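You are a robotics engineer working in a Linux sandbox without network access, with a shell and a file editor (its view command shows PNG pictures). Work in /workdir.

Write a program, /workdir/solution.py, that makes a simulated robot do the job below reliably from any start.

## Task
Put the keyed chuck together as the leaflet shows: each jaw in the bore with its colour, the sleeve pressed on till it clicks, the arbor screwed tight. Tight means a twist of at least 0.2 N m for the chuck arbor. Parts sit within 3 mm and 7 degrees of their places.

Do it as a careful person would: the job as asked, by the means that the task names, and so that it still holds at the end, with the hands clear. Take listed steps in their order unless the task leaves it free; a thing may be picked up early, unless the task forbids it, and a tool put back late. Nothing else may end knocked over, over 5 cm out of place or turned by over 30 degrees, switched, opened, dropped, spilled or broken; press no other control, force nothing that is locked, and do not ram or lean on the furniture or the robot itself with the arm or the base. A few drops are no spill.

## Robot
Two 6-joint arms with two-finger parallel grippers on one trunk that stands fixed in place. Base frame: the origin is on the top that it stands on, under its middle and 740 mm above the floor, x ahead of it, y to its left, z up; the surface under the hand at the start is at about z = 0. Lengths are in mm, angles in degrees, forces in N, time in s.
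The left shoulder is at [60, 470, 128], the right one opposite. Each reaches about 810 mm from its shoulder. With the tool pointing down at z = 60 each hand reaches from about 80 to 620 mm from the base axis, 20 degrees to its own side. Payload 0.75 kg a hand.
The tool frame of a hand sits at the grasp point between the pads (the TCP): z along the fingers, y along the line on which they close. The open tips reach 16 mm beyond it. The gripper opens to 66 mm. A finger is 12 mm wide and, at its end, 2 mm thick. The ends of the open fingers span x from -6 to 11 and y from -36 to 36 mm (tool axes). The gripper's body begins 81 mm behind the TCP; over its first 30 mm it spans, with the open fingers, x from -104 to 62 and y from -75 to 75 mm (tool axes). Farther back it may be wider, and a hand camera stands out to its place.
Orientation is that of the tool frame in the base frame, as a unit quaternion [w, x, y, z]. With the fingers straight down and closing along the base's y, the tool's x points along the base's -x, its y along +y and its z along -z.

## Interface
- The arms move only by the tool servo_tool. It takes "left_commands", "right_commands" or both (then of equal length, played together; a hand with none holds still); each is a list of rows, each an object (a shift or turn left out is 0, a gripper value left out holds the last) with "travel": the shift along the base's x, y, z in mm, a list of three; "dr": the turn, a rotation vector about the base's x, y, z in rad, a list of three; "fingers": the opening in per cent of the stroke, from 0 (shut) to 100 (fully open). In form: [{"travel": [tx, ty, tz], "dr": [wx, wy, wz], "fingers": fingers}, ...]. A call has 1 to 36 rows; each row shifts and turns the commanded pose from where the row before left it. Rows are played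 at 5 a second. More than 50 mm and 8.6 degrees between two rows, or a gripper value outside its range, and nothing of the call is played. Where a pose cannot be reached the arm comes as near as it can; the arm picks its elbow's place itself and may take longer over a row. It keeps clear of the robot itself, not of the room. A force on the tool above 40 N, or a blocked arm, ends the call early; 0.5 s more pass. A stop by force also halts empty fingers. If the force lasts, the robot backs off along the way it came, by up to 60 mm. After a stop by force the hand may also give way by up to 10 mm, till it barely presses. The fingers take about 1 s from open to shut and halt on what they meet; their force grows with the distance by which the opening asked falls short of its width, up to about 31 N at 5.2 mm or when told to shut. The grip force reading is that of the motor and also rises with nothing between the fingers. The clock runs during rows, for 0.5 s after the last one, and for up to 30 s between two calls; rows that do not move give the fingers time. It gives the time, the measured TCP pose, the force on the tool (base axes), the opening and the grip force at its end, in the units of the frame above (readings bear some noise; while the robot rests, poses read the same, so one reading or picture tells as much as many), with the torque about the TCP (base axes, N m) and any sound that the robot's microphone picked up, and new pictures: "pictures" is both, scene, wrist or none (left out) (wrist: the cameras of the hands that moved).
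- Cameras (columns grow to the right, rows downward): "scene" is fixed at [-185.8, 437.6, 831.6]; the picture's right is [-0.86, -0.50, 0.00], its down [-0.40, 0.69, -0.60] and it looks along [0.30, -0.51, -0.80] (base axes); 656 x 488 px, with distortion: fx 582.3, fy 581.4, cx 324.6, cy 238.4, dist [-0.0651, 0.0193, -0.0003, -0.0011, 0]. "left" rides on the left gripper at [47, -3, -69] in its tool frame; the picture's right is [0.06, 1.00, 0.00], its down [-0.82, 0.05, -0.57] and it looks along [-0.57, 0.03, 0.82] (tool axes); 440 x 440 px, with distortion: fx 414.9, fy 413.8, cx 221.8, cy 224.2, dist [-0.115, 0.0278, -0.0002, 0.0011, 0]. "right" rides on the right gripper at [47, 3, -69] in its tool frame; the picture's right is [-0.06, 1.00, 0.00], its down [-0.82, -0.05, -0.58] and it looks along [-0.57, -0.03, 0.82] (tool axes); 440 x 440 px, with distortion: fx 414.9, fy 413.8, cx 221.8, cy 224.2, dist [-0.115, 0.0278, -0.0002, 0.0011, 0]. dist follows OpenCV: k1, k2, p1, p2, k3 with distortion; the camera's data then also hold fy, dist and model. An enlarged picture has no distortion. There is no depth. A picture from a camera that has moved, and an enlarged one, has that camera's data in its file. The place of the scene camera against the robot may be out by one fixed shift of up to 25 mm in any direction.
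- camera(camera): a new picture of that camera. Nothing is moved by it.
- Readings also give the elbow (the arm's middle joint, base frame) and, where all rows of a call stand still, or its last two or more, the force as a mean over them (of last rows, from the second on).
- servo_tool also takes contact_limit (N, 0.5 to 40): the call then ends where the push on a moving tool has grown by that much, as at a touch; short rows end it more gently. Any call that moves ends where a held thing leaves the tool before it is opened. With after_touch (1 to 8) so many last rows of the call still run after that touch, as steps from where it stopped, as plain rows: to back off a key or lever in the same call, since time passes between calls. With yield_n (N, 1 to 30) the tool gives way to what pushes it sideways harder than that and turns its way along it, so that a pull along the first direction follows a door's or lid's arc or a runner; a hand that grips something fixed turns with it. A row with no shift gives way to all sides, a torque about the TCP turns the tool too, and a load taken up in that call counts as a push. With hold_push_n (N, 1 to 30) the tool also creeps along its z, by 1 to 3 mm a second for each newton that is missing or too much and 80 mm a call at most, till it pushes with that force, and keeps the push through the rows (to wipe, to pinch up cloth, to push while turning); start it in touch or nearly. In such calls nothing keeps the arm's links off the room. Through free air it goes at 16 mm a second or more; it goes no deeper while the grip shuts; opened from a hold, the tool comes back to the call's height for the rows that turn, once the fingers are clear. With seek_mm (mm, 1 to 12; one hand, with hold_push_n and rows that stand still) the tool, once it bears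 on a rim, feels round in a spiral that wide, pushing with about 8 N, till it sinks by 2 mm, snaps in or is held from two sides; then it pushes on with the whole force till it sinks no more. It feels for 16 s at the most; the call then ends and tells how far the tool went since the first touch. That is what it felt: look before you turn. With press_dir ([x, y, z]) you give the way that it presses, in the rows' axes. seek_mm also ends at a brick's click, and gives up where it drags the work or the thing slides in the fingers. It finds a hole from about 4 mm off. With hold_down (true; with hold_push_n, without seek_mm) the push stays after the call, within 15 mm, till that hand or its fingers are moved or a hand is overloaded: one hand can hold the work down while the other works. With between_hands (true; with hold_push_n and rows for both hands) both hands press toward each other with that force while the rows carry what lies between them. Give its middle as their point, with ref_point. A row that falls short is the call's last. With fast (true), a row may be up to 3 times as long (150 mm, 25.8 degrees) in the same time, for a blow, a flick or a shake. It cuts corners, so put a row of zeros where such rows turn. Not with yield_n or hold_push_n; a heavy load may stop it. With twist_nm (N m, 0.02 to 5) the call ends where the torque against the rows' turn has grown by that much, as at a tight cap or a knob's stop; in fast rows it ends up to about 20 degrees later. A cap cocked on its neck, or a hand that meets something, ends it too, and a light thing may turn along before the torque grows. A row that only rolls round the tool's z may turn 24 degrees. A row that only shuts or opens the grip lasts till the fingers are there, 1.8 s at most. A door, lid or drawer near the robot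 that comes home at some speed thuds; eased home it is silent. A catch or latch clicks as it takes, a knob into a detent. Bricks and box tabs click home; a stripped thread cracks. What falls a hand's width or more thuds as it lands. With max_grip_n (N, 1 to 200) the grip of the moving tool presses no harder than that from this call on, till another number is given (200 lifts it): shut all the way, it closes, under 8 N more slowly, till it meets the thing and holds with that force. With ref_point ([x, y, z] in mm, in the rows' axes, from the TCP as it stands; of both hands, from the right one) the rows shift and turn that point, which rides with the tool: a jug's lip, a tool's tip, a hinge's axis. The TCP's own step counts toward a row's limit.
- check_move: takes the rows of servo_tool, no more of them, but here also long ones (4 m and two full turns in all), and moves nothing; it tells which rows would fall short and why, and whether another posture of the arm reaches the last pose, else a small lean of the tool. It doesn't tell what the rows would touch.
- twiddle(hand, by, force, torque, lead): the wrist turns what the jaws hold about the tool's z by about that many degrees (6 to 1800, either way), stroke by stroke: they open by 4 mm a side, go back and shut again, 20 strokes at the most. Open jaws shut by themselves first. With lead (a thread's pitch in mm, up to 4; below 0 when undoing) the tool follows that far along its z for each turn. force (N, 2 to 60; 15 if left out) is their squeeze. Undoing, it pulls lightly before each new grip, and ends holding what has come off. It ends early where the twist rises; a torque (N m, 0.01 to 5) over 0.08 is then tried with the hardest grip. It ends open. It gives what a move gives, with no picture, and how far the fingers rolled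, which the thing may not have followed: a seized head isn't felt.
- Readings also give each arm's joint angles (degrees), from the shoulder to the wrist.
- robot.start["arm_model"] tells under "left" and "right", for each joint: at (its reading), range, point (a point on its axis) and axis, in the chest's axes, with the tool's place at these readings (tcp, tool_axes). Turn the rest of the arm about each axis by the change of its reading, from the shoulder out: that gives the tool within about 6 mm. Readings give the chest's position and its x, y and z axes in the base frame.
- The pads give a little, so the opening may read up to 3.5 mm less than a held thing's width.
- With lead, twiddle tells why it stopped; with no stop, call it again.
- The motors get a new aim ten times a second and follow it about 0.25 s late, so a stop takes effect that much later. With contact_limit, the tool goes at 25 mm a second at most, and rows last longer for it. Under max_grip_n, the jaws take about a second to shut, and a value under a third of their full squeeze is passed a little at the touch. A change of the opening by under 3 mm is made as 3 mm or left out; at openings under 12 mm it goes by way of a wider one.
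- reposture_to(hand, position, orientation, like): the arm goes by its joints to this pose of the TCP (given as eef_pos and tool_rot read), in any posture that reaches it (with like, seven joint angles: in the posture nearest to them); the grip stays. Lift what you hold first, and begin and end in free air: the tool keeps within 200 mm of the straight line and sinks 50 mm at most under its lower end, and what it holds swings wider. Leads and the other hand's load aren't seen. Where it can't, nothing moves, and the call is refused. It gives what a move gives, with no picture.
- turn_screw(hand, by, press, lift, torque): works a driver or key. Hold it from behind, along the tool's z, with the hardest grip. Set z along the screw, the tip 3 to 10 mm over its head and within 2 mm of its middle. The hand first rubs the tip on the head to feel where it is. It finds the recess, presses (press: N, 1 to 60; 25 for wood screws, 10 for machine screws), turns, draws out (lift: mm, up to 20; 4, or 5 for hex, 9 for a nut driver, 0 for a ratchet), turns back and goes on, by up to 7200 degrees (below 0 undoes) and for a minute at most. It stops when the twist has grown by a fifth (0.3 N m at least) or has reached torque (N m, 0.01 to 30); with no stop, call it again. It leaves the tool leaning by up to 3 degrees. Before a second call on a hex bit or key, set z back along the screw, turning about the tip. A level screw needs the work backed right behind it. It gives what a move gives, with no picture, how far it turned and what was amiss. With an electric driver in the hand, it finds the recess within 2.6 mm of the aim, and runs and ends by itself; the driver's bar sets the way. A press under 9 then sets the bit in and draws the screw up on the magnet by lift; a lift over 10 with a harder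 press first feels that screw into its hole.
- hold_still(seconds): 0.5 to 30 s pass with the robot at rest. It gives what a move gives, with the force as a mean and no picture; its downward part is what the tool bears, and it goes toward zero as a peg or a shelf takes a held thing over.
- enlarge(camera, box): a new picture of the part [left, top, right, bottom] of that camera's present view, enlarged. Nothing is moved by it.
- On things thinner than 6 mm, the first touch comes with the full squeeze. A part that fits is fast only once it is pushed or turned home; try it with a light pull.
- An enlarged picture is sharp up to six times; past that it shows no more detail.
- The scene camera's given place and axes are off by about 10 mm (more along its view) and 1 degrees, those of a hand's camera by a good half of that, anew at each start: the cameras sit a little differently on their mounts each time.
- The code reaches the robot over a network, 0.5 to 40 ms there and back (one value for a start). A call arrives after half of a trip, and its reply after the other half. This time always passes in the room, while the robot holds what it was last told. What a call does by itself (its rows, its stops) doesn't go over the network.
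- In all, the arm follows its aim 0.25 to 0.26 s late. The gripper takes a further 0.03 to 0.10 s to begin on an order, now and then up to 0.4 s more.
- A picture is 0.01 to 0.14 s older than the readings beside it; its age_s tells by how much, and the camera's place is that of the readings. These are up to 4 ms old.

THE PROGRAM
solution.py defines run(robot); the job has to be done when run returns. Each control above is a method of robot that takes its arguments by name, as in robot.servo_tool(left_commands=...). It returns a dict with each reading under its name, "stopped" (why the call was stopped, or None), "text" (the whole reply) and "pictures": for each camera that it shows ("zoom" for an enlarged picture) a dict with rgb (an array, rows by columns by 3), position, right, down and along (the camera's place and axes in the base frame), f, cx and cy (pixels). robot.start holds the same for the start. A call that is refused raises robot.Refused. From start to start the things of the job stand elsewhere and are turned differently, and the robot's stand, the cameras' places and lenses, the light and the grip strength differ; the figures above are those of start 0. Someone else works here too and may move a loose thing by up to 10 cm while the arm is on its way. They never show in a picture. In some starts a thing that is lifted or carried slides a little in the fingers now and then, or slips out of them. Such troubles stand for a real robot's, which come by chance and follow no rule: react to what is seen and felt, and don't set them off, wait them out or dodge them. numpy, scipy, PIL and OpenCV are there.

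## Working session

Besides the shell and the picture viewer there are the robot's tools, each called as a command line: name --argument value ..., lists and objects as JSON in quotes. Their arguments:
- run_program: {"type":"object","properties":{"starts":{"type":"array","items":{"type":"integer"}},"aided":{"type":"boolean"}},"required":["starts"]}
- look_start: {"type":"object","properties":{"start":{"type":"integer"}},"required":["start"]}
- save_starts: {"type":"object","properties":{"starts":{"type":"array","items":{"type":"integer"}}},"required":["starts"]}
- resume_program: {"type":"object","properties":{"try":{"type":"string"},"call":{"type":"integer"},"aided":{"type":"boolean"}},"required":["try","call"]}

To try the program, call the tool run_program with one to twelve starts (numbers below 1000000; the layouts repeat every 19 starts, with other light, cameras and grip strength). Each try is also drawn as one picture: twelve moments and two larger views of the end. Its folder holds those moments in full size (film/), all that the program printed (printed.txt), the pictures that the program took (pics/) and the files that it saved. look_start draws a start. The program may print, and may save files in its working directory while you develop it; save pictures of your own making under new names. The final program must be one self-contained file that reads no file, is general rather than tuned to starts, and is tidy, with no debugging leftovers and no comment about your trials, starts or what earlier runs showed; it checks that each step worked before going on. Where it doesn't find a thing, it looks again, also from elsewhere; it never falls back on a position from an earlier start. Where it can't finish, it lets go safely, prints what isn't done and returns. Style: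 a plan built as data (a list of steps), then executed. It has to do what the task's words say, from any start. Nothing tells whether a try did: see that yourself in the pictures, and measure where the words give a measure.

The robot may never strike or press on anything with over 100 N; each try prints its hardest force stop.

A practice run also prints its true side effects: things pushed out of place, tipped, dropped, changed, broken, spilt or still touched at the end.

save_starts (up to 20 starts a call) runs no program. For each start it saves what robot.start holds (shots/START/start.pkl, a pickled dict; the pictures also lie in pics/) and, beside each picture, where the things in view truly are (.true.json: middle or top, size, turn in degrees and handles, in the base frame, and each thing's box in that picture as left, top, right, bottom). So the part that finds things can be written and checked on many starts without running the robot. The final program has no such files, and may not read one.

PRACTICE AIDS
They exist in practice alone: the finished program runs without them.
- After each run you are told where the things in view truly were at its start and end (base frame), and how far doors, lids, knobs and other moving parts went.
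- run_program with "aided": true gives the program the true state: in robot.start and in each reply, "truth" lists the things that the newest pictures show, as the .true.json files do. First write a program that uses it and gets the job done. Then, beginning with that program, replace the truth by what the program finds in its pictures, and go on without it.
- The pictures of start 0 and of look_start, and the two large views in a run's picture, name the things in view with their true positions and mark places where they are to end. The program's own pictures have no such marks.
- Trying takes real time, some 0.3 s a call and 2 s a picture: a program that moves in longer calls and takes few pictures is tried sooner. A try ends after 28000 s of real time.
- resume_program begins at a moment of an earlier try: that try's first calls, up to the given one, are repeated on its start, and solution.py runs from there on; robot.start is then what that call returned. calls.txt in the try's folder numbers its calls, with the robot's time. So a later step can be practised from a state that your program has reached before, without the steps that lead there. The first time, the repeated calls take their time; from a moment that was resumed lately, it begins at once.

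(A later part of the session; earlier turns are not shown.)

```bash
cd /workdir; cat src/h_job.py
```

```text
# ---------------------------------------------------------------- the job

TWIST = .26
SCAN = [(205, 95), (85, 95), (85, 0), (205, 0), (205, -95), (85, -95)]
CLOSE_SCAN = [(260, 120), (170, 130), (70, 120), (70, 40), (170, 50), (260, 40), (260, -40), (170, -50), (70, -40), (70, -120), (170, -130),
              (260, -120)]


class Job:
    def __init__(self, robot):
        self.hands = {name: Hand(robot, name) for name in SIDES}
        self.calibration = Calibration({name: hand.model for name, hand in self.hands.items()})
        self.world, self.place, self.boards, self.overview, self.done = World(), None, {}, {}, set()

    # ------------------------------------------------------------ getting about

    def go(self, hand, pose, width=None):
        for other in self.hands.values():
            if other is not hand and other.side * other.pose[1, 3] < 370:
                self.park(other)
        hand.play(route(self.world, hand, pose, width))

    def park(self, hand):
        hand.play(route(self.world, hand, overhead(210, 410 * hand.side, 260, 10)), pace=45)

    def look_at(self, hand, target, distance, tilt, unlike=(), skip=()):
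        self.go(hand, viewpoint(self.world, hand, target, distance, tilt, unlike, skip), STROKE)
        if hand.width < STROKE - 5:
            hand.spread(STROKE)
        return hand.look()

    # ------------------------------------------------------------ finding things

    def survey(self):
        """Finds the fingers, the body, the boards and the leaflet, and learns the arms' errors."""
        for hand in self.hands.values():
            hand.play(hand.straight(shift(220, hand.pose[1, 3], 280) @ DOWN, overhead(210, 410 * hand.side, 260, 10), step=40), pace=45)
        for hand in self.hands.values():
            spots = ((110, 320), (195, 300), (195, 170), (100, 170), (190, 20))
            views = self.overview[hand.name] = self.sweep(hand, [(x, y * hand.side) for x, y in spots], 265)
            hand.eye, share = find_fingers([view.picture for view in views], hand.model.mount, hand.width)
            if share < .5:
                raise Trouble('the %s fingers were not made out' % hand.name)
            self.measure(4 * [hand], self.overviews(hand.name)[::-1])
            self.find_board(hand)
        self.measure(list(self.hands.values()))
        self.find_leaflet()

    def sweep(self, hand, spots, height):
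        """Pictures from above those of the spots that the hand can get to."""
        views = []
        for x, y in spots:
            poses = np.array([overhead(x + aside, y, height + rise, lean)
                              for rise in (0, 35) for aside in (0, -25, 25, -50, 50) for lean in (35, 26, 16)])
            free = (hand.margin(hand.joints(poses)) > 1) & (self.world.hand_room(poses, hand.width) > 20)
            with contextlib.suppress(Trouble):
                if free.any():
                    self.go(hand, poses[free.argmax()])
                    views.append(hand.look())
        return views

    def measure(self, hands, at_hand=()):
        """Learns the arms' errors from looks at the body by these hands in turn, all over again if the looks do not agree.

        The last of the hands finds the body first, if it can in the views that are at hand.
        """
        calibration, earlier = self.calibration, list(self.calibration.sightings)
        for _ in range(4):
            self.place = None
            if not any(self.see_body(view) is not None for view in at_hand):
                self.seek_body(hands[-1:])
            self.find_leaflet()
            views, place, missed = [], self.place, 0
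            for hand, tilt in zip(hands, (24, 36, 24, 36)):
                views.append(self.look_at(hand, apply(self.world.body, 55 * Z), 215, tilt, views, [BODY]))
                missed += self.see_body(views[-1]) is None
            if missed <= len(hands) / 4 and self.place == place and all(calibration.strain(hand.name) < 4.5 for hand in hands):
                return
            calibration.sightings, at_hand = list(earlier), ()
            calibration.solve()
        raise Trouble('the chuck body does not keep still')

    def overviews(self, *names):
        return [self.hands[name].place_view(view) for name in names for view in self.overview[name]]

    def find_leaflet(self):
        """Finds the line of the leaflet's foot, and then its ends along that line."""
        views = [view for view in self.overviews(*self.overview) if view.pose[0, 3] > 150]
        pose = find_flat(views, LEAFLET, (200, 420, -220, 220), [], range(-130, -49, 2)).pose
        matches = [fit(views, LEAFLET, pose @ shift(x, 0, 0), ((1, 1, 3), 5), slop=(.7, 3)) for x in range(-150, 151, 10)]
        self.world.fixed['leaflet'] = LEAFLET, max(matches, key=lambda match: match.share * match.count ** .3).pose

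    def find_board(self, hand):
        """Finds the board on a hand's side, which serves as a further landmark."""
        shape, calibration = JAW_BOARD if hand.side > 0 else SLEEVE_BOARD, self.calibration
        board = find_flat(self.overviews(hand.name), shape, (0, 280, *sorted(hand.side * np.array([80, 360]))), [(BODY, self.world.body)])
        if board.share < .45:
            raise Trouble('the board on the %s was not found' % hand.name)
        place = calibration.new_place(board.pose)
        self.boards[hand.name + ' board'] = shape, place
        for view in self.overview[hand.name][:4]:
            hand.place_view(view)
            match = fit([view], shape, view.slide(shape, calibration.pose(place), 20, scales=np.arange(.96, 1.041, .01)), (1.5, 5))
            if match.share > .55:
                calibration.add(calibration.sighting(view, match, place))
        self.update()

    def check_board(self, views, spot):
        """Takes note if the board on the side of a spot has been shifted; it then serves as a landmark no longer."""
        name = 'left board' if spot[1] > 0 else 'right board'
        shape, pose = self.world.fixed[name]
        covers = self.world.things(shape)
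        match = fit(views, shape, pose, ((.01, .01, 2), (6, 6, 1.5)), covers, guess=views[0].slide(shape, pose, 36, covers))
        if match.share < .4 and len(views) > 2:
            match = find_flat(views, shape, (-40, 320, spot[1] - 190, spot[1] + 190), covers)
        moved = shift(0, 0, pose[2, 3] - match.pose[2, 3]) @ match.pose
        if match.share > .55 and match.count > 60 and norm(apply(moved @ inv(pose), spot) - spot) > 3.5:
            self.boards.pop(name, None)
            self.world.fixed[name] = shape, moved

    def update(self):
        self.world.move_body(self.calibration.pose(self.place))
        self.world.fixed.update({name: (shape, self.calibration.pose(place)) for name, (shape, place) in self.boards.items()})

    def body_covers(self, view, pose):
        hand = view.hand
        return self.world.fitted(pose) + ([(hand.held.shape, view.grip @ hand.hold)] if hand.held else [])

    def see_body(self, view, search=True):
        """The body's pose as a view shows it, or None. What is seen also improves the arm's model."""
        world, calibration, covers, match = self.world, self.calibration, functools.partial(self.body_covers, view), None
        if self.place is not None:
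            guess = view.slide(BODY, world.body, 14 if search else 6, covers(world.body))
            match = fit([view], BODY, world.body, (1.5, 4) if search else (.5, 1.2), covers(guess), guess=guess)
        if search and (match is None or match.share < .55 or match.count < 60):
            match = max(filter(None, (match, find_body(view, covers))), key=quality, default=None)
        if match is None or match.share < (.45 if match.count > 60 else .6) or match.count < 35 or angle(match.pose[:3, 2], Z) > 12:
            return None
        if self.place is None or calibration.surprise(calibration.sighting(view, match, self.place)) > 5.5:
            if not search:
                return None
            self.place = calibration.new_place(match.pose)
        calibration.add(calibration.sighting(view, match, self.place))
        self.update()
        view.hand.place_view(view)
        return fit([view], BODY, world.body, (.15, (.7, .7, .4)), covers(world.body), (4, 3, 2), slop=(.01, .05)).pose

    def seek_body(self, hands):
        """Looks for the body over the middle of the table, best with an empty hand."""
        for hand in sorted(hands, key=lambda hand: (hand.held is not None, abs(hand.pose[1, 3]))):
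            for y in (0, 70, -70):
                if any(self.see_body(view) is not None for view in self.sweep(hand, [(170, y)], 250)):
                    return
        raise Trouble('the chuck body was not found')

    def sight_body(self, hand, goal):
        """Looks at the body with the hand turned as at a pose near it, from where it shows past the hand's load."""
        world, view, options = self.world, copy.copy(self.overview[hand.name][0]), []
        offsets = lattice(*[np.arange(-66, 67, 22)] * 2, (0, 20, 45, 70))
        poses = np.array([shift(offset) @ goal for offset in offsets])
        free = (world.load_room(hand, poses, hand.width) > 9) & (hand.margin(hand.joints(poses)) > 0)
        for distance, k in sorted(zip(norm(offsets[free], axis=1) / 40, np.flatnonzero(free))):
            if options and min(options)[0] < distance - 6:
                break
            view.grip, view.pose, view.covers = poses[k], poses[k] @ hand.eye, [(fingers_shape(hand.width), poses[k])]
            options.append((distance - min(len(view.outline(BODY, world.body, self.body_covers(view, world.body))) / 40, 6), k))
        if not options:
            raise Trouble('no place from which the %s hand can see the chuck' % hand.name)
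        self.go(hand, poses[min(options)[1]])
        view = hand.look()
        if hand.held:
            self.see_hold(hand, view)
        return self.see_body(view)

    def approach(self, hand, goal):
        """Makes sure of the body from near a pose given in its frame; tells whether it stands where it was thought to."""
        before = self.world.body
        if self.sight_body(hand, before @ goal) is None:
            self.seek_body(self.hands.values())
        return alike(self.world.body, before, 8, 4)

    def scan(self, hand, middle, parts, spots=SCAN):
        """Looks for parts on the stretch of the table about y = middle: quickly for those that show clearly, then thoroughly."""
        world, box = self.world, (-70, 340, middle - 205, middle + 205)
        views = self.sweep(hand, [(x, middle + hand.side * y) for x, y in spots], 170)
        if middle:
            self.check_board(views, np.array([140, middle, 0]))
        for known, floors, places, least in (([*world.fixed.values(), (BODY, world.body)], (0, 9), 4, .52), ([], FLOORS, 12, .33)):
            chart = Chart(views, box, 1.7, known)
            allowed = world.clearance(np.dstack([chart.grid, np.full(chart.grid.shape[:2], 25)]), JAW_BOARD, SLEEVE_BOARD, *world.parts) > 4
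            for part in parts:
                if part.pose is None:
                    for other in world.parts:
                        if other.pose is not None and (known or other.shape is part.shape):
                            chart.forget(apply(other.pose, other.shape.points))
                    merit, covers = functools.partial(world.merit, part), world.things()
                    matches = find_part(chart, part.shape, ways_to_lie(part.shape, rests(part.kind, floors), 15), covers, merit, places, 7, allowed)
                    matches += [fit(views, part.shape, pose, (3, 2), covers, (5, 3, 2)) for pose in world.holders(part)]
                    part.leads = [match.pose for match in sorted(matches, key=merit, reverse=True)[:3] if merit(match) > least]
                    part.pose = part.leads.pop(0) if part.leads else None

    def find_parts(self):
        for hand in self.hands.values():
            self.scan(hand, 245 * hand.side, [part for part in self.world.parts if part.side == hand.name])

    def nearer_hand(self, part, y):
        return self.hands[part.side if abs(y) < 110 else 'left' if y > 0 else 'right']

    def locate(self, part):
        """Makes sure of a part's pose; where it is not as expected, the table is searched."""
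        stretches = sorted((245, 0, -245), key=lambda y: abs(y - part.last_y))
        for middle in (None, *stretches):
            if middle is not None:
                self.scan(self.nearer_hand(part, middle), middle, [part], CLOSE_SCAN)
            while part.pose is not None:
                if self.examine(self.nearer_hand(part, part.middle()[1]), part):
                    part.last_y, part.leads = part.middle()[1], []
                    return
                part.pose = part.leads.pop(0) if part.leads else None
        part.on_body = part.seat = free_seats(self.world, part)[0] if part.seat is None else part.seat
        raise Trouble('the %s was not found on the table' % part.name)

    def examine(self, hand, part):
        """Takes two close looks at where a part is thought to be; tells whether it is there."""
        world, middle, views = self.world, part.middle(), []
        for tilt in (12, 36):
            views.append(self.look_at(hand, middle, 165, tilt, views, [part.shape]))
        self.check_board(views, middle)
        covers, merit = world.things(part), functools.partial(world.merit, part)
        chart = Chart(views, (middle[0] - 55, middle[0] + 55, middle[1] - 55, middle[1] + 55), 1)
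        near, floors = norm(chart.grid - middle[:2], axis=2) < 22, FLOORS[:2 + (norm((middle - world.body[:3, 3])[:2]) < 90)]
        matches = find_part(chart, part.shape, [[part.pose]], covers, merit, 1, 1, near)
        if part.kind == 'half' or max(map(merit, matches), default=0) < .6:
            matches += find_part(chart, part.shape, ways_to_lie(part.shape, rests(part.kind, floors), 12), covers, merit, 2, 10, near)
        if part.kind == 'half' and matches:
            likeliest = max(matches, key=merit).pose
            matches += [fit(views, HALF, likeliest @ turn(Z, yaw), (12, 5), covers, (4, 3, 2, 2)) for yaw in range(-24, 25, 8)]
        matches = [match for match in matches if merit(match) > .42]
        if matches:
            part.pose = world.grounded(part, max(matches, key=merit).pose)
        return bool(matches)

    # ------------------------------------------------------------ taking a part

    def pick(self, hand, part, grasp, grip):
        """Takes a part and lifts it."""
        hold = inv(grip) @ part.pose
        hand.spread(opening(grasp.width))
        self.go(hand, grip @ shift(0, 0, -30))
        view, covers = hand.look(), self.world.things(part)
        match = fit([view], part.shape, part.pose, (1.5, 1.5), covers, (6, 4, 3, 2), slop=(.01, .05),
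                    guess=view.slide(part.shape, part.pose, 16, covers))
        if quality(match) < .35 or gap(match.pose, part.pose)[0] > 8:
            raise Trouble('the %s is no longer where it was' % part.name)
< truncated lines 257-423 >
...one:
            if part.kind == 'half' and all(half.on_body is None for half in world.halves()):
                choose_nut_seats(world, self.hands)
            hand = self.fetch(part)
            self.lower(hand, part)
            part.on_body = part.seat
            self.let_go(hand)
        if not self.seated(part):
            self.reject(part, 'does not sit in its place')

    # ------------------------------------------------------------ work at the chuck

    def hand_at_chuck(self):
        return min(self.hands.values(), key=lambda hand: norm(hand.pose[:3, 3] - self.world.body[:3, 3]))

    def inspect(self, *parts, close_up=0):
        """Finds how parts sit on the chuck; a part that is not there has to be fetched anew.

        It returns enlarged views of what lies within `close_up` mm of their middle.
        """
        world, hand, views, close_ups = self.world, self.hand_at_chuck(), [], []
        world.move_body(world.body)
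        target = np.mean([part.middle() for part in parts], 0)
        target[2] = apply(parts[0].pose, parts[0].shape.points)[:, 2].max() - 25 * (parts[0].kind == 'arbor')
        for tilt in (24, 40):
            views.append(self.look_at(hand, target, 155, tilt, views, [part.shape for part in parts]))
            if self.see_body(views[-1]) is None and len(views) == 1:
                self.seek_body(self.hands.values())
                raise Trouble('the chuck body was not where it had been')
            if close_up:
                close_ups.append(hand.enlarge(views[-1], target, close_up))
        views = [hand.place_view(view) for view in views]
        for part in parts:
            guesses = [part.pose] + [world.body @ part.seat @ offset for offset in STRAYS[part.kind]]
            matches = [fit(views, part.shape, guess, (4, 2.5), world.things(part), (6, 4, 3, 2)) for guess in guesses]
            match = max(matches, key=lambda match: quality(match) - (part.kind == 'half') * gap(match.pose, part.pose)[1] / 250)
            part.pose, part.on_body = match.pose, inv(world.body) @ match.pose
            if quality(match) < .3:
                part.pose, part.on_body, part.last_y = None, None, world.body[1, 3]
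                self.done.discard(part.name)
                raise Trouble('the %s is not on the chuck' % part.name)
        return [hand.place_view(view) for view in close_ups]

    def seated(self, part):
        """Whether a part sits well enough for the next step; a jaw or the ring that hangs is pressed down."""
        distance, degrees = {'jaw': (2.5, 7), 'half': (9, 20), 'sleeve': (11, 6), 'ring': (1.8, 5), 'arbor': (10, 7)}[part.kind]
        for pressed in range(3):
            self.inspect(part)
            if part.astray()[0] < distance + .7 * pressed and part.astray()[1] < degrees:
                if part.kind in ('jaw', 'ring'):
                    part.on_body = part.seat
                return True
            if pressed == 2 or part.kind not in ('jaw', 'ring') or part.astray()[1] > 12 or norm((inv(part.seat) @ part.on_body)[:2, 3]) > 3:
                break
            self.press(part, 2 if part.kind == 'jaw' else 22, 8)
        return False

    def come_to(self, hand, pose, width):
        """Brings the empty fingers to a pose in the body's frame; returns the body's pose as it shows from there."""
        for _ in range(3):
            before = self.world.body
            self.go(hand, before @ pose @ shift(0, 0, -25), width)
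            hand.spread(width)
            body = self.see_body(hand.look())
            if body is None and not self.approach(hand, pose @ shift(0, 0, -25)):
                continue
            if alike(self.world.body, before, 5, 4):
                if body is None:
                    body = self.world.body
                    self.go(hand, body @ pose @ shift(0, 0, -25))
                hand.play(hand.straight(body @ pose), pace=6)
                hand.settle(body @ pose, within=1, weights=(1, 1, .7))
                return body
        raise Trouble('the chuck body does not keep still')

    def press(self, part, width, force):
        """Pushes on the top of a part on the chuck with both fingertips, ever harder, till it snaps or the force is reached."""
        world, hand = self.world, self.hand_at_chuck()
        top = part.seat @ shift(0, 0, apply(inv(part.seat) @ part.on_body, part.shape.points)[:, 2].max() + 6)
        poses = np.array([top @ turn(Z, spin) @ turn(Y, lean) @ DOWN @ shift(np.clip(-lean / 3, -5, 5), 0, -TIP)
                          for spin, lean in lattice(range(0, 360, 15), range(-40, 41, 5))])
        cost = 3 * (1 + poses[:, 2, 2]) + np.abs(hand.joints(world.body @ poses) - hand.q).max(1) / 90
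        for trial in (shift(-10 * top[:3, 2]) @ poses, poses @ shift(0, 0, -25)):
            cost += pose_costs(world, hand, world.body @ trial, (width,), part, need=-1)
        if cost.min() >= NEVER / 9:
            raise Trouble('the %s cannot be pressed' % part.name)
        body = self.come_to(hand, poses[cost.argmin()], width)
        pose, way, hand.heard = body @ poses[cost.argmin()], -(body @ top)[:3, 2], ''
        for push in np.r_[4, 4, 4, 4, np.arange(8, force + 1, 4)]:
            goal = shift(way * (-hand.miss(pose, TIP * Z) @ way)) @ pose
            if not hand.play([hand.joints(goal)], touching=True, push=(push * way, TIP * Z)) or 'snap' in hand.heard:
                break
        hand.relax()
        hand.play(hand.straight(pose), pace=6)
        return 'snap' in hand.heard

    def read_nut(self):
        """How the halves lie on the collar: the turn of their split, their gape across it and their slip along it."""
        world, halves = self.world, self.world.halves()
        close_ups = self.inspect(*halves, close_up=31)
        for half in halves:
            if angle(half.on_body[:3, 2], Z) > 8 or half.on_body[2, 3] > COLLAR + 3:
                self.reject(half, 'does not lie on the collar')
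        apart, ring = (halves[0].on_body - halves[1].on_body)[:3, 3], halves[0].seat.copy()
        ring[:2, 3] = np.mean([half.on_body[:2, 3] for half in halves], 0)
        if apart @ ring[:3, 0] > .5:
            ring = ring @ turn(Z, np.mean([heading((inv(half.seat) @ half.on_body)[:3, 0]) for half in halves]))
        else:
            ring = ring @ turn(Z, split_turn(close_ups, world.body @ ring, world.things(*halves)))
        gape, slip, _ = apart @ ring[:3, :3]
        return wrap(heading(ring[:3, 0]), 180), max(gape, 0), slip

    def close_nut(self):
        """Brings the halves together round the jaws and turns their split to where the leaflet shows it."""
        halves = self.world.halves()
        if self.world.part('sleeve').on_body is not None:
            return
        for leeway in np.arange(8) / 4:
            yaw, gape, slip = self.read_nut()
            if abs(slip) > 4.2 and gape < 1:
                self.reject(halves[1], 'has slid past the other half')
            finished = abs(yaw) < 3.6 + leeway and np.hypot(gape, slip) < 1.2 + leeway
            if not finished:
                sweep = -yaw * (abs(yaw) >= 3.6 + leeway and abs(slip) < 1.7 + leeway)
                yaw += self.grip_nut(yaw, sweep, heading((gape + 1, slip)))
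            for half in halves:
                half.seats = nut_seats(yaw)
                half.on_body = half.seat = min(half.seats, key=lambda seat: gap(seat, half.on_body)[1])
            if finished:
                return
        raise Trouble('the nut does not close')

    def grip_nut(self, yaw, sweep, offset):
        """Turns the nut by up to `sweep` and returns that turn, or just closes the fingers to its width, aslant by `offset`.

        Under a firm grip the halves slide past each other, unless it is nearly square to their split.
        """
        def bias(azimuths):
            slant = wrap(azimuths - 90, 180)
            if sweep:
                return np.abs(slant) / 12 + 9 * (np.abs(slant) > 11) + NEVER * (np.abs(slant) > 21)
            return ((slant - np.clip(.8 * offset, -35, 35)) / 12) ** 2

        world, centre = self.world, shift(0, 0, COLLAR + 6) @ turn(Z, yaw)
        sweeps = [(sweep, 0), (sweep / 2, 6), (sweep / 4, 12)]
        hand, grips = best_orbit(world, self.hands, world.body @ centre, 12.5, (STROKE, 52), world.halves(), sweeps, bias)
        body = self.come_to(hand, centre @ grips[0], STROKE)
        if sweep:
            hand.squeeze(10)
            hand.play([hand.joints(body @ centre @ grip) for grip in grips[1:]], pace=20, touching=True, twist_nm=.4)
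            hand.relax()
        else:
            hand.spread(48.4)
        hand.spread(62)
        self.withdraw(hand)
        return heading((grips[-1] @ inv(grips[0]))[:3, 0])

    def click_sleeve(self):
        """Presses the sleeve on till it clicks."""
        sleeve = self.world.part('sleeve')
        clicked = any('snap' in hand.heard for hand in self.hands.values())
        for _ in range(3):
            clicked = clicked or self.press(sleeve, 38, 32)
            self.inspect(sleeve)
            if clicked or sleeve.astray()[1] > 5:
                break
        if sleeve.astray()[0] > (3.5 if clicked or sleeve.fast else 1):
            self.reject(sleeve, 'does not go home')
        if not clicked:
            print('the sleeve was pressed fully down, but no click was heard')
        sleeve.on_body = sleeve.seat

    def screw(self, turns):
        """Turns the arbor in, stroke by stroke, by so many turns or till it has resisted twice; tells whether it has.

        Once it has resisted the strokes are short, since fingers that slip on it drag the stand along.
        """
        world, arbor, stops = self.world, self.world.part('arbor'), []
        height = arbor.on_body[2, 3]
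        hand, grips = best_orbit(world, self.hands, world.body @ shift(0, 0, height + 25), 9, (38, 26), [arbor],
                                 [(-sweep, 600 / sweep) for sweep in range(40, 171, 10)])
        axis = self.come_to(hand, shift(0, 0, height + 25) @ grips[0], 38)
        while turns > 0 and sum(stops[-4:]) < 2:
            if len(stops) % 5 == 4 or any(stops[-3:]):
                match = fit([hand.look()], ARBOR, axis @ shift(0, 0, height), (.3, (2, 2, .7)), world.things(arbor), slop=(.01, .05))
                if quality(match) > .3:
                    axis = shift(*(match.pose - axis)[:2, 3], 0) @ axis
            resisted, gone = self.stroke(hand, axis @ shift(0, 0, height + 25) @ grips[:5 if any(stops[-3:]) else None])
            stops.append(resisted)
            turns, height = turns - max(gone, .05), max(height - PITCH * gone, arbor.seat[2, 3])
            arbor.on_body = shift(0, 0, height)
        world.move_body(world.body)
        self.withdraw(hand)
        return sum(stops[-4:]) == 2

    def stroke(self, hand, poses):
        """Grips the arbor, turns it along the poses and goes back open; returns whether it resisted, and the turns made."""
        path, head = [hand.joints(pose) for pose in poses], 9 * Z
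        if hand.settle(poses[0], head, 1.6, weights=(1, 1, .8)) > 5:
            raise Trouble('the open fingers are held up at the arbor')
        hand.squeeze(200)
        if not 22 < hand.width < 28:
            raise Trouble('the fingers did not close properly on the arbor')
        whole = hand.play(path[1:], pace=42, touching=True, push=(-3 * Z, head), twist_nm=TWIST)
        resisted = 'torque' in (hand.reply['stopped'] or '')
        if whole and norm(hand.miss(poses[-1], head)[:2]) > 5.5:
            raise Trouble('the arbor has shifted')
        reached = int(np.argmin([gap(pose, hand.pose)[1] for pose in poses]))
        hand.spread(38)
        hand.play(path[:max(reached, 1)][::-1], pace=42)
        return resisted, gap(poses[0], poses[reached])[1] / 360

    def tighten_arbor(self):
        """Screws the arbor down till it resists, or till the fingers have slipped on it at their hardest grip."""
        arbor, tight = self.world.part('arbor'), False
        for _ in range(6):
            self.inspect(arbor)
            if arbor.astray()[1] > 7:
                self.reject(arbor, 'stands askew')
            thread = max(arbor.on_body[2, 3] - arbor.seat[2, 3], 0)
            if thread < 1.5 and tight:
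                return
            tight = self.screw(thread / PITCH + 1.3) or thread < 1.5
        raise Trouble('the arbor does not screw in')

    # ------------------------------------------------------------ after trouble

    def recover(self):
        """Leaves both hands empty and free, with what they held laid down."""
        for hand in self.hands.values():
            hand.balks.append(hand.q)
            hand.relax()
            part = hand.held
            if part and hand.lost_hold():
                hand.held, part.on_body, part.last_y = None, part.seat, hand.pose[1, 3]
            elif part:
                self.draw_back(hand)
                self.set_down(hand)
            elif hand.reply[hand.name + '_grip_force'] > 4:
                hand.spread(min(hand.width + 12, STROKE))


# ---------------------------------------------------------------- the plan

Step = collections.namedtuple('Step', 'name action arguments relies_on', defaults=[(), None])

PLAN = [
    Step('survey of the table', Job.survey),
    Step('search for the parts', Job.find_parts),
    *(Step(name, Job.install, [name]) for name in ('red jaw', 'yellow jaw', 'blue jaw', 'first nut half', 'second nut half')),
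    Step('closing of the nut', Job.close_nut),
    Step('sleeve', Job.install, ['sleeve'], 'closing of the nut'),
    Step('click of the sleeve', Job.click_sleeve, (), 'closing of the nut'),
    Step('back ring', Job.install, ['back ring']),
    Step('arbor', Job.install, ['arbor']),
    Step('tightening of the arbor', Job.tighten_arbor),
]
TRIES = 7


def execute(job, robot):
    """Works off the plan; after trouble, it goes on with the first step that is not, or no longer, done."""
    setbacks = collections.Counter()
    while len(job.done) < len(PLAN) and max(setbacks.values(), default=0) < TRIES:
        step = next(step for step in PLAN if step.name not in job.done)
        try:
            step.action(job, *step.arguments)
            job.done.add(step.name)
        except (Trouble, robot.Refused) as trouble:
            print('%s: %s' % (step.name, trouble))
            setbacks[step.name] += 1
            job.done.discard(step.relies_on)
            for _ in range(3):
                with contextlib.suppress(Trouble, robot.Refused):
                    job.recover()
                    break


def run(robot):
    job = Job(robot)
    execute(job, robot)
    for hand in job.hands.values():
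        with contextlib.suppress(Trouble, robot.Refused):
            if hand.held:
                job.let_go(hand)
            job.park(hand)
    missing = [step.name for step in PLAN if step.name not in job.done]
    print('not done: ' + ', '.join(missing) if missing else 'the chuck is assembled')
```

```bash
cd /workdir; sed -n 245,430p src/h_job.py
```

```text
    # ------------------------------------------------------------ taking a part

    def pick(self, hand, part, grasp, grip):
        """Takes a part and lifts it."""
        hold = inv(grip) @ part.pose
        hand.spread(opening(grasp.width))
        self.go(hand, grip @ shift(0, 0, -30))
        view, covers = hand.look(), self.world.things(part)
        match = fit([view], part.shape, part.pose, (1.5, 1.5), covers, (6, 4, 3, 2), slop=(.01, .05),
                    guess=view.slide(part.shape, part.pose, 16, covers))
        if quality(match) < .35 or gap(match.pose, part.pose)[0] > 8:
            raise Trouble('the %s is no longer where it was' % part.name)
        grip = hand.reachable(match.pose @ inv(hold))
        hand.play(hand.straight(grip @ shift(0, 0, -14)), pace=12)
        hand.settle(grip @ shift(0, 0, -14), within=1.5)
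        hand.play(hand.straight(grip), pace=6)
        hand.settle(grip, within=1.1, weights=(1, 1, 1))
        hand.squeeze(part.force)
        if not grasp.width - 5 < hand.width < grasp.width + 2:
            hand.spread(opening(grasp.width))
            self.withdraw(hand)
            raise Trouble('the fingers did not close properly on the %s' % part.name)
        hold = inv(hand.pose) @ match.pose
        hand.take(part, grasp, shift(0, apply(inv(grip) @ match.pose, grasp.site)[1] - apply(hold, grasp.site)[1], 0) @ hold)
        rise = part.pose[:3, 2] * 34 if part.kind in ('jaw', 'arbor') and part.pose[2, 2] > .9 else 22 * Z
        fitted, part.pose, part.on_body = part.on_body is not None, None, None
        if fitted:
            self.draw_back(hand)
        else:
            part.seat = None
            hand.play(hand.straight(hand.reachable(shift(rise) @ hand.pose)), pace=8)
        self.see_hold(hand, hand.look())

    def see_hold(self, hand, view):
        """Finds how the part lies between the fingers; one that has shifted there gets a new first hold."""
        part, view = hand.held, copy.copy(view)
        if hand.lost_hold():
            raise Trouble('the %s slipped out of the fingers' % part.name)
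        view.covers = [*view.covers, (BODY, self.world.body), *self.world.fitted(self.world.body)]
        hold, found = fit_hold(view, part.shape, hand.first_hold, hand.hold), find_hold(view, part.shape, hand.hold, hand.grasp.site)
        clarity, rival = evidence(view, part.shape, hold), evidence(view, part.shape, found)
        if rival > max(1.15 * clarity + (1.5 if clarity < .75 * hand.clarity else 6), 9):
            hand.first_hold, hold, clarity = found, found, rival
        if clarity > 4:
            hand.hold, hand.clarity = hold, clarity

    # ------------------------------------------------------------ bringing it to the chuck

    def present(self, hand, part):
        """Chooses a seat for the held part and brings the part before it; returns the part's spin."""
        world = self.world
        for _ in range(4):
            cost, [(seat, spin)] = seat_costs(world, hand, part, [hand.grasp._replace(pose=inv(hand.hold))], -1.4)
            if cost[0] >= NEVER / 9:
                raise Trouble('the %s cannot be fitted as it is held' % part.name)
            if self.approach(hand, seat @ part.way[0] @ spin @ inv(hand.hold)):
                break
        else:
            raise Trouble('the chuck body does not keep still')
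        part.seat = seat
        self.go(hand, world.body @ seat @ part.way[0] @ spin @ inv(hand.hold))
        return spin

    def aim(self, hand, body, pose, within):
        """Brings the held part to a pose in the body's frame and looks; returns the body's pose as it shows from there."""
        goal = hand.reachable(body @ pose @ inv(hand.hold))
        if gap(goal, hand.pose)[0] > 4:
            hand.play(hand.straight(goal), pace=8)
        hand.settle(goal, hand.hold[:3, 3], within)
        view = hand.look()
        self.see_hold(hand, view)
        seen = self.see_body(view, search=False)
        return body if seen is None else seen

    def slide_in(self, hand, near, home, force, short=2):
        """Moves the held part along a line in short steps, pushing where it is held up; tells whether it got through."""
        point, length = hand.hold[:3, 3], gap(near, home)[0]
        way = unit(apply(home, point) - apply(near, point))
        for gone in np.r_[np.arange(7, length - 2, 7), length]:
            goal = blend(near, home, gone / length)
            for push in (0, force / 2, force):
                hand.play(hand.straight(goal, step=3), pace=3, touching=True, push=(push * way, point))
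                if hand.miss(goal, point) @ way < 2:
                    break
            else:
                break
        through = hand.miss(home, point) @ way < short
        hand.relax()
        return through

    def lower(self, hand, part):
        """Brings the held part onto its seat. If it shifts in the fingers on the way, it is drawn back and presented anew."""
        planned = None
        for nudge in ((0, 0), (0, 0), (0, 0), (1, 0), (-.5, .9), (-.5, -.9), (-1.4, 0), (.7, -1.2), (.7, 1.2)):
            if planned is None or not alike(hand.hold, planned, 5, 7):
                self.draw_back(hand)
                spin, planned = self.present(hand, part), hand.hold
                far, near, home = (part.seat @ offset @ spin for offset in part.way)
                if part.kind == 'half' and any(half.on_body is not None for half in self.world.halves()):
                    home = home @ shift(max(overhang(inv(planned)) / 2 - 1, 0), 0, 0)
                body = self.aim(hand, self.world.body, far, 2)
            if alike(hand.hold, planned, 5, 7):
                body = self.aim(hand, body, near, 1.5)
            if alike(hand.hold, planned, 5, 7):
                start, goal = (hand.reachable(shift(*nudge, 0) @ body @ pose @ inv(hand.hold)) for pose in (near, home))
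                hand.settle(start, hand.hold[:3, 3], part.play, weights=(1, 1, .3))
                through = self.slide_in(hand, start, goal, part.push, part.short)
                if through and part.kind in ('half', 'sleeve'):
                    hand.settle(goal, apply(hand.hold, 2 * part.shape.middle * Z), .8, weights=(1, 1, .3))
                self.see_hold(hand, hand.look())
                off = inv(body @ home) @ hand.pose @ hand.hold
                if through and norm(off[:2, 3]) < 4.5 and off[2, 3] < part.short + 3 and angle(off[:3, 2], Z) < 9:
                    return
        raise Trouble('the %s does not go into its place' % part.name)

    def draw_back(self, hand):
        """Draws the held part clear of its seat, the way it came; one that sticks is let go where it is."""
        part = hand.held
        for offset in part.way[1::-1] if part.seat is not None else ():
            seat, here = self.world.body @ part.seat, (hand.pose @ hand.hold)[:3, 3]
            goal = hand.reachable(shift((seat @ offset)[:3, 3] - here) @ hand.pose)
            if norm(offset[:3, 3]) > norm(here - seat[:3, 3]) + 1 and not self.slide_in(hand, hand.pose, goal, 14, 8):
                part.on_body, part.fast = inv(self.world.body) @ hand.pose @ hand.hold, True
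                self.let_go(hand)
                raise Trouble('the %s sticks in the chuck' % part.name)
        part.seat = None

    def let_go(self, hand):
        part, pose = hand.held, hand.pose @ hand.hold
        hand.spread(min(hand.grasp.width + (4.5 if part.kind == 'jaw' else 7), STROKE))
        hand.held, part.pose = None, pose
        self.withdraw(hand)

    def withdraw(self, hand):
        """Draws the fingers back along themselves, as far as the arm reaches."""
        path = [np.clip(q, JOINT_LOW - 1, JOINT_HIGH + 1) for q in hand.straight(hand.pose @ shift(0, 0, -30))]
        hand.play([hand.q, *(q for q in path if hand.margin(q) > -1.5)], pace=10)

    def set_down(self, hand, wished=()):
        """Lays the held part down; if it shifts in the fingers on the way, its place is chosen anew."""
        part = hand.held
        for _ in range(3):
            grip, planned = laying_grip(self.world, hand, wished), hand.hold
            rest = grip @ planned
            lift = shift(0, 0, 30 if part.kind in ('jaw', 'arbor') and rest[2, 2] > .9 else 14)
            self.go(hand, hand.reachable(lift @ grip))
            self.see_hold(hand, hand.look())
            if alike(hand.hold, planned, 4, 5):
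                grip = hand.reachable(rest @ inv(hand.hold))
                break
        hand.settle(hand.reachable(lift @ grip), hand.hold[:3, 3], 1.2)
        self.slide_in(hand, hand.pose, shift(0, 0, -1) @ grip, 3)
        self.let_go(hand)
        part.pose = rest

    def fetch(self, part):
        """Takes a loose part so that it can be fitted, by way of other resting places if need be; returns the hand."""
        for _ in range(5):
            self.locate(part)
            move = allowed_move(best_move, self.world, self.hands, part)
            self.pick(move.hand, part, move.grasp, move.grip)
            if move.rests is None:
                return move.hand
            self.set_down(move.hand, move.rests)
        raise Trouble('the %s does not come to lie so that it can be fitted' % part.name)

    def reject(self, part, fault):
        """Takes a badly fitted part off the chuck again."""
        self.done.discard(part.name)
        for hand in self.hands.values():
            hand.heard = ''
        move = allowed_move(easiest_move, self.world, self.hands, part)
        self.pick(move.hand, part, move.grasp, move.grip)
        raise Trouble('the %s %s' % (part.name, fault))

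    def install(self, name):
        """Brings a part onto its seat and makes sure of it there."""
        world, part = self.world, self.world.part(name)
        if part.on_body is None:
            if part.kind == 'half' and all(half.on_body is None for half in world.halves()):
                choose_nut_seats(world, self.hands)
            hand = self.fetch(part)
            self.lower(hand, part)
            part.on_body = part.seat
            self.let_go(hand)
        if not self.seated(part):
```

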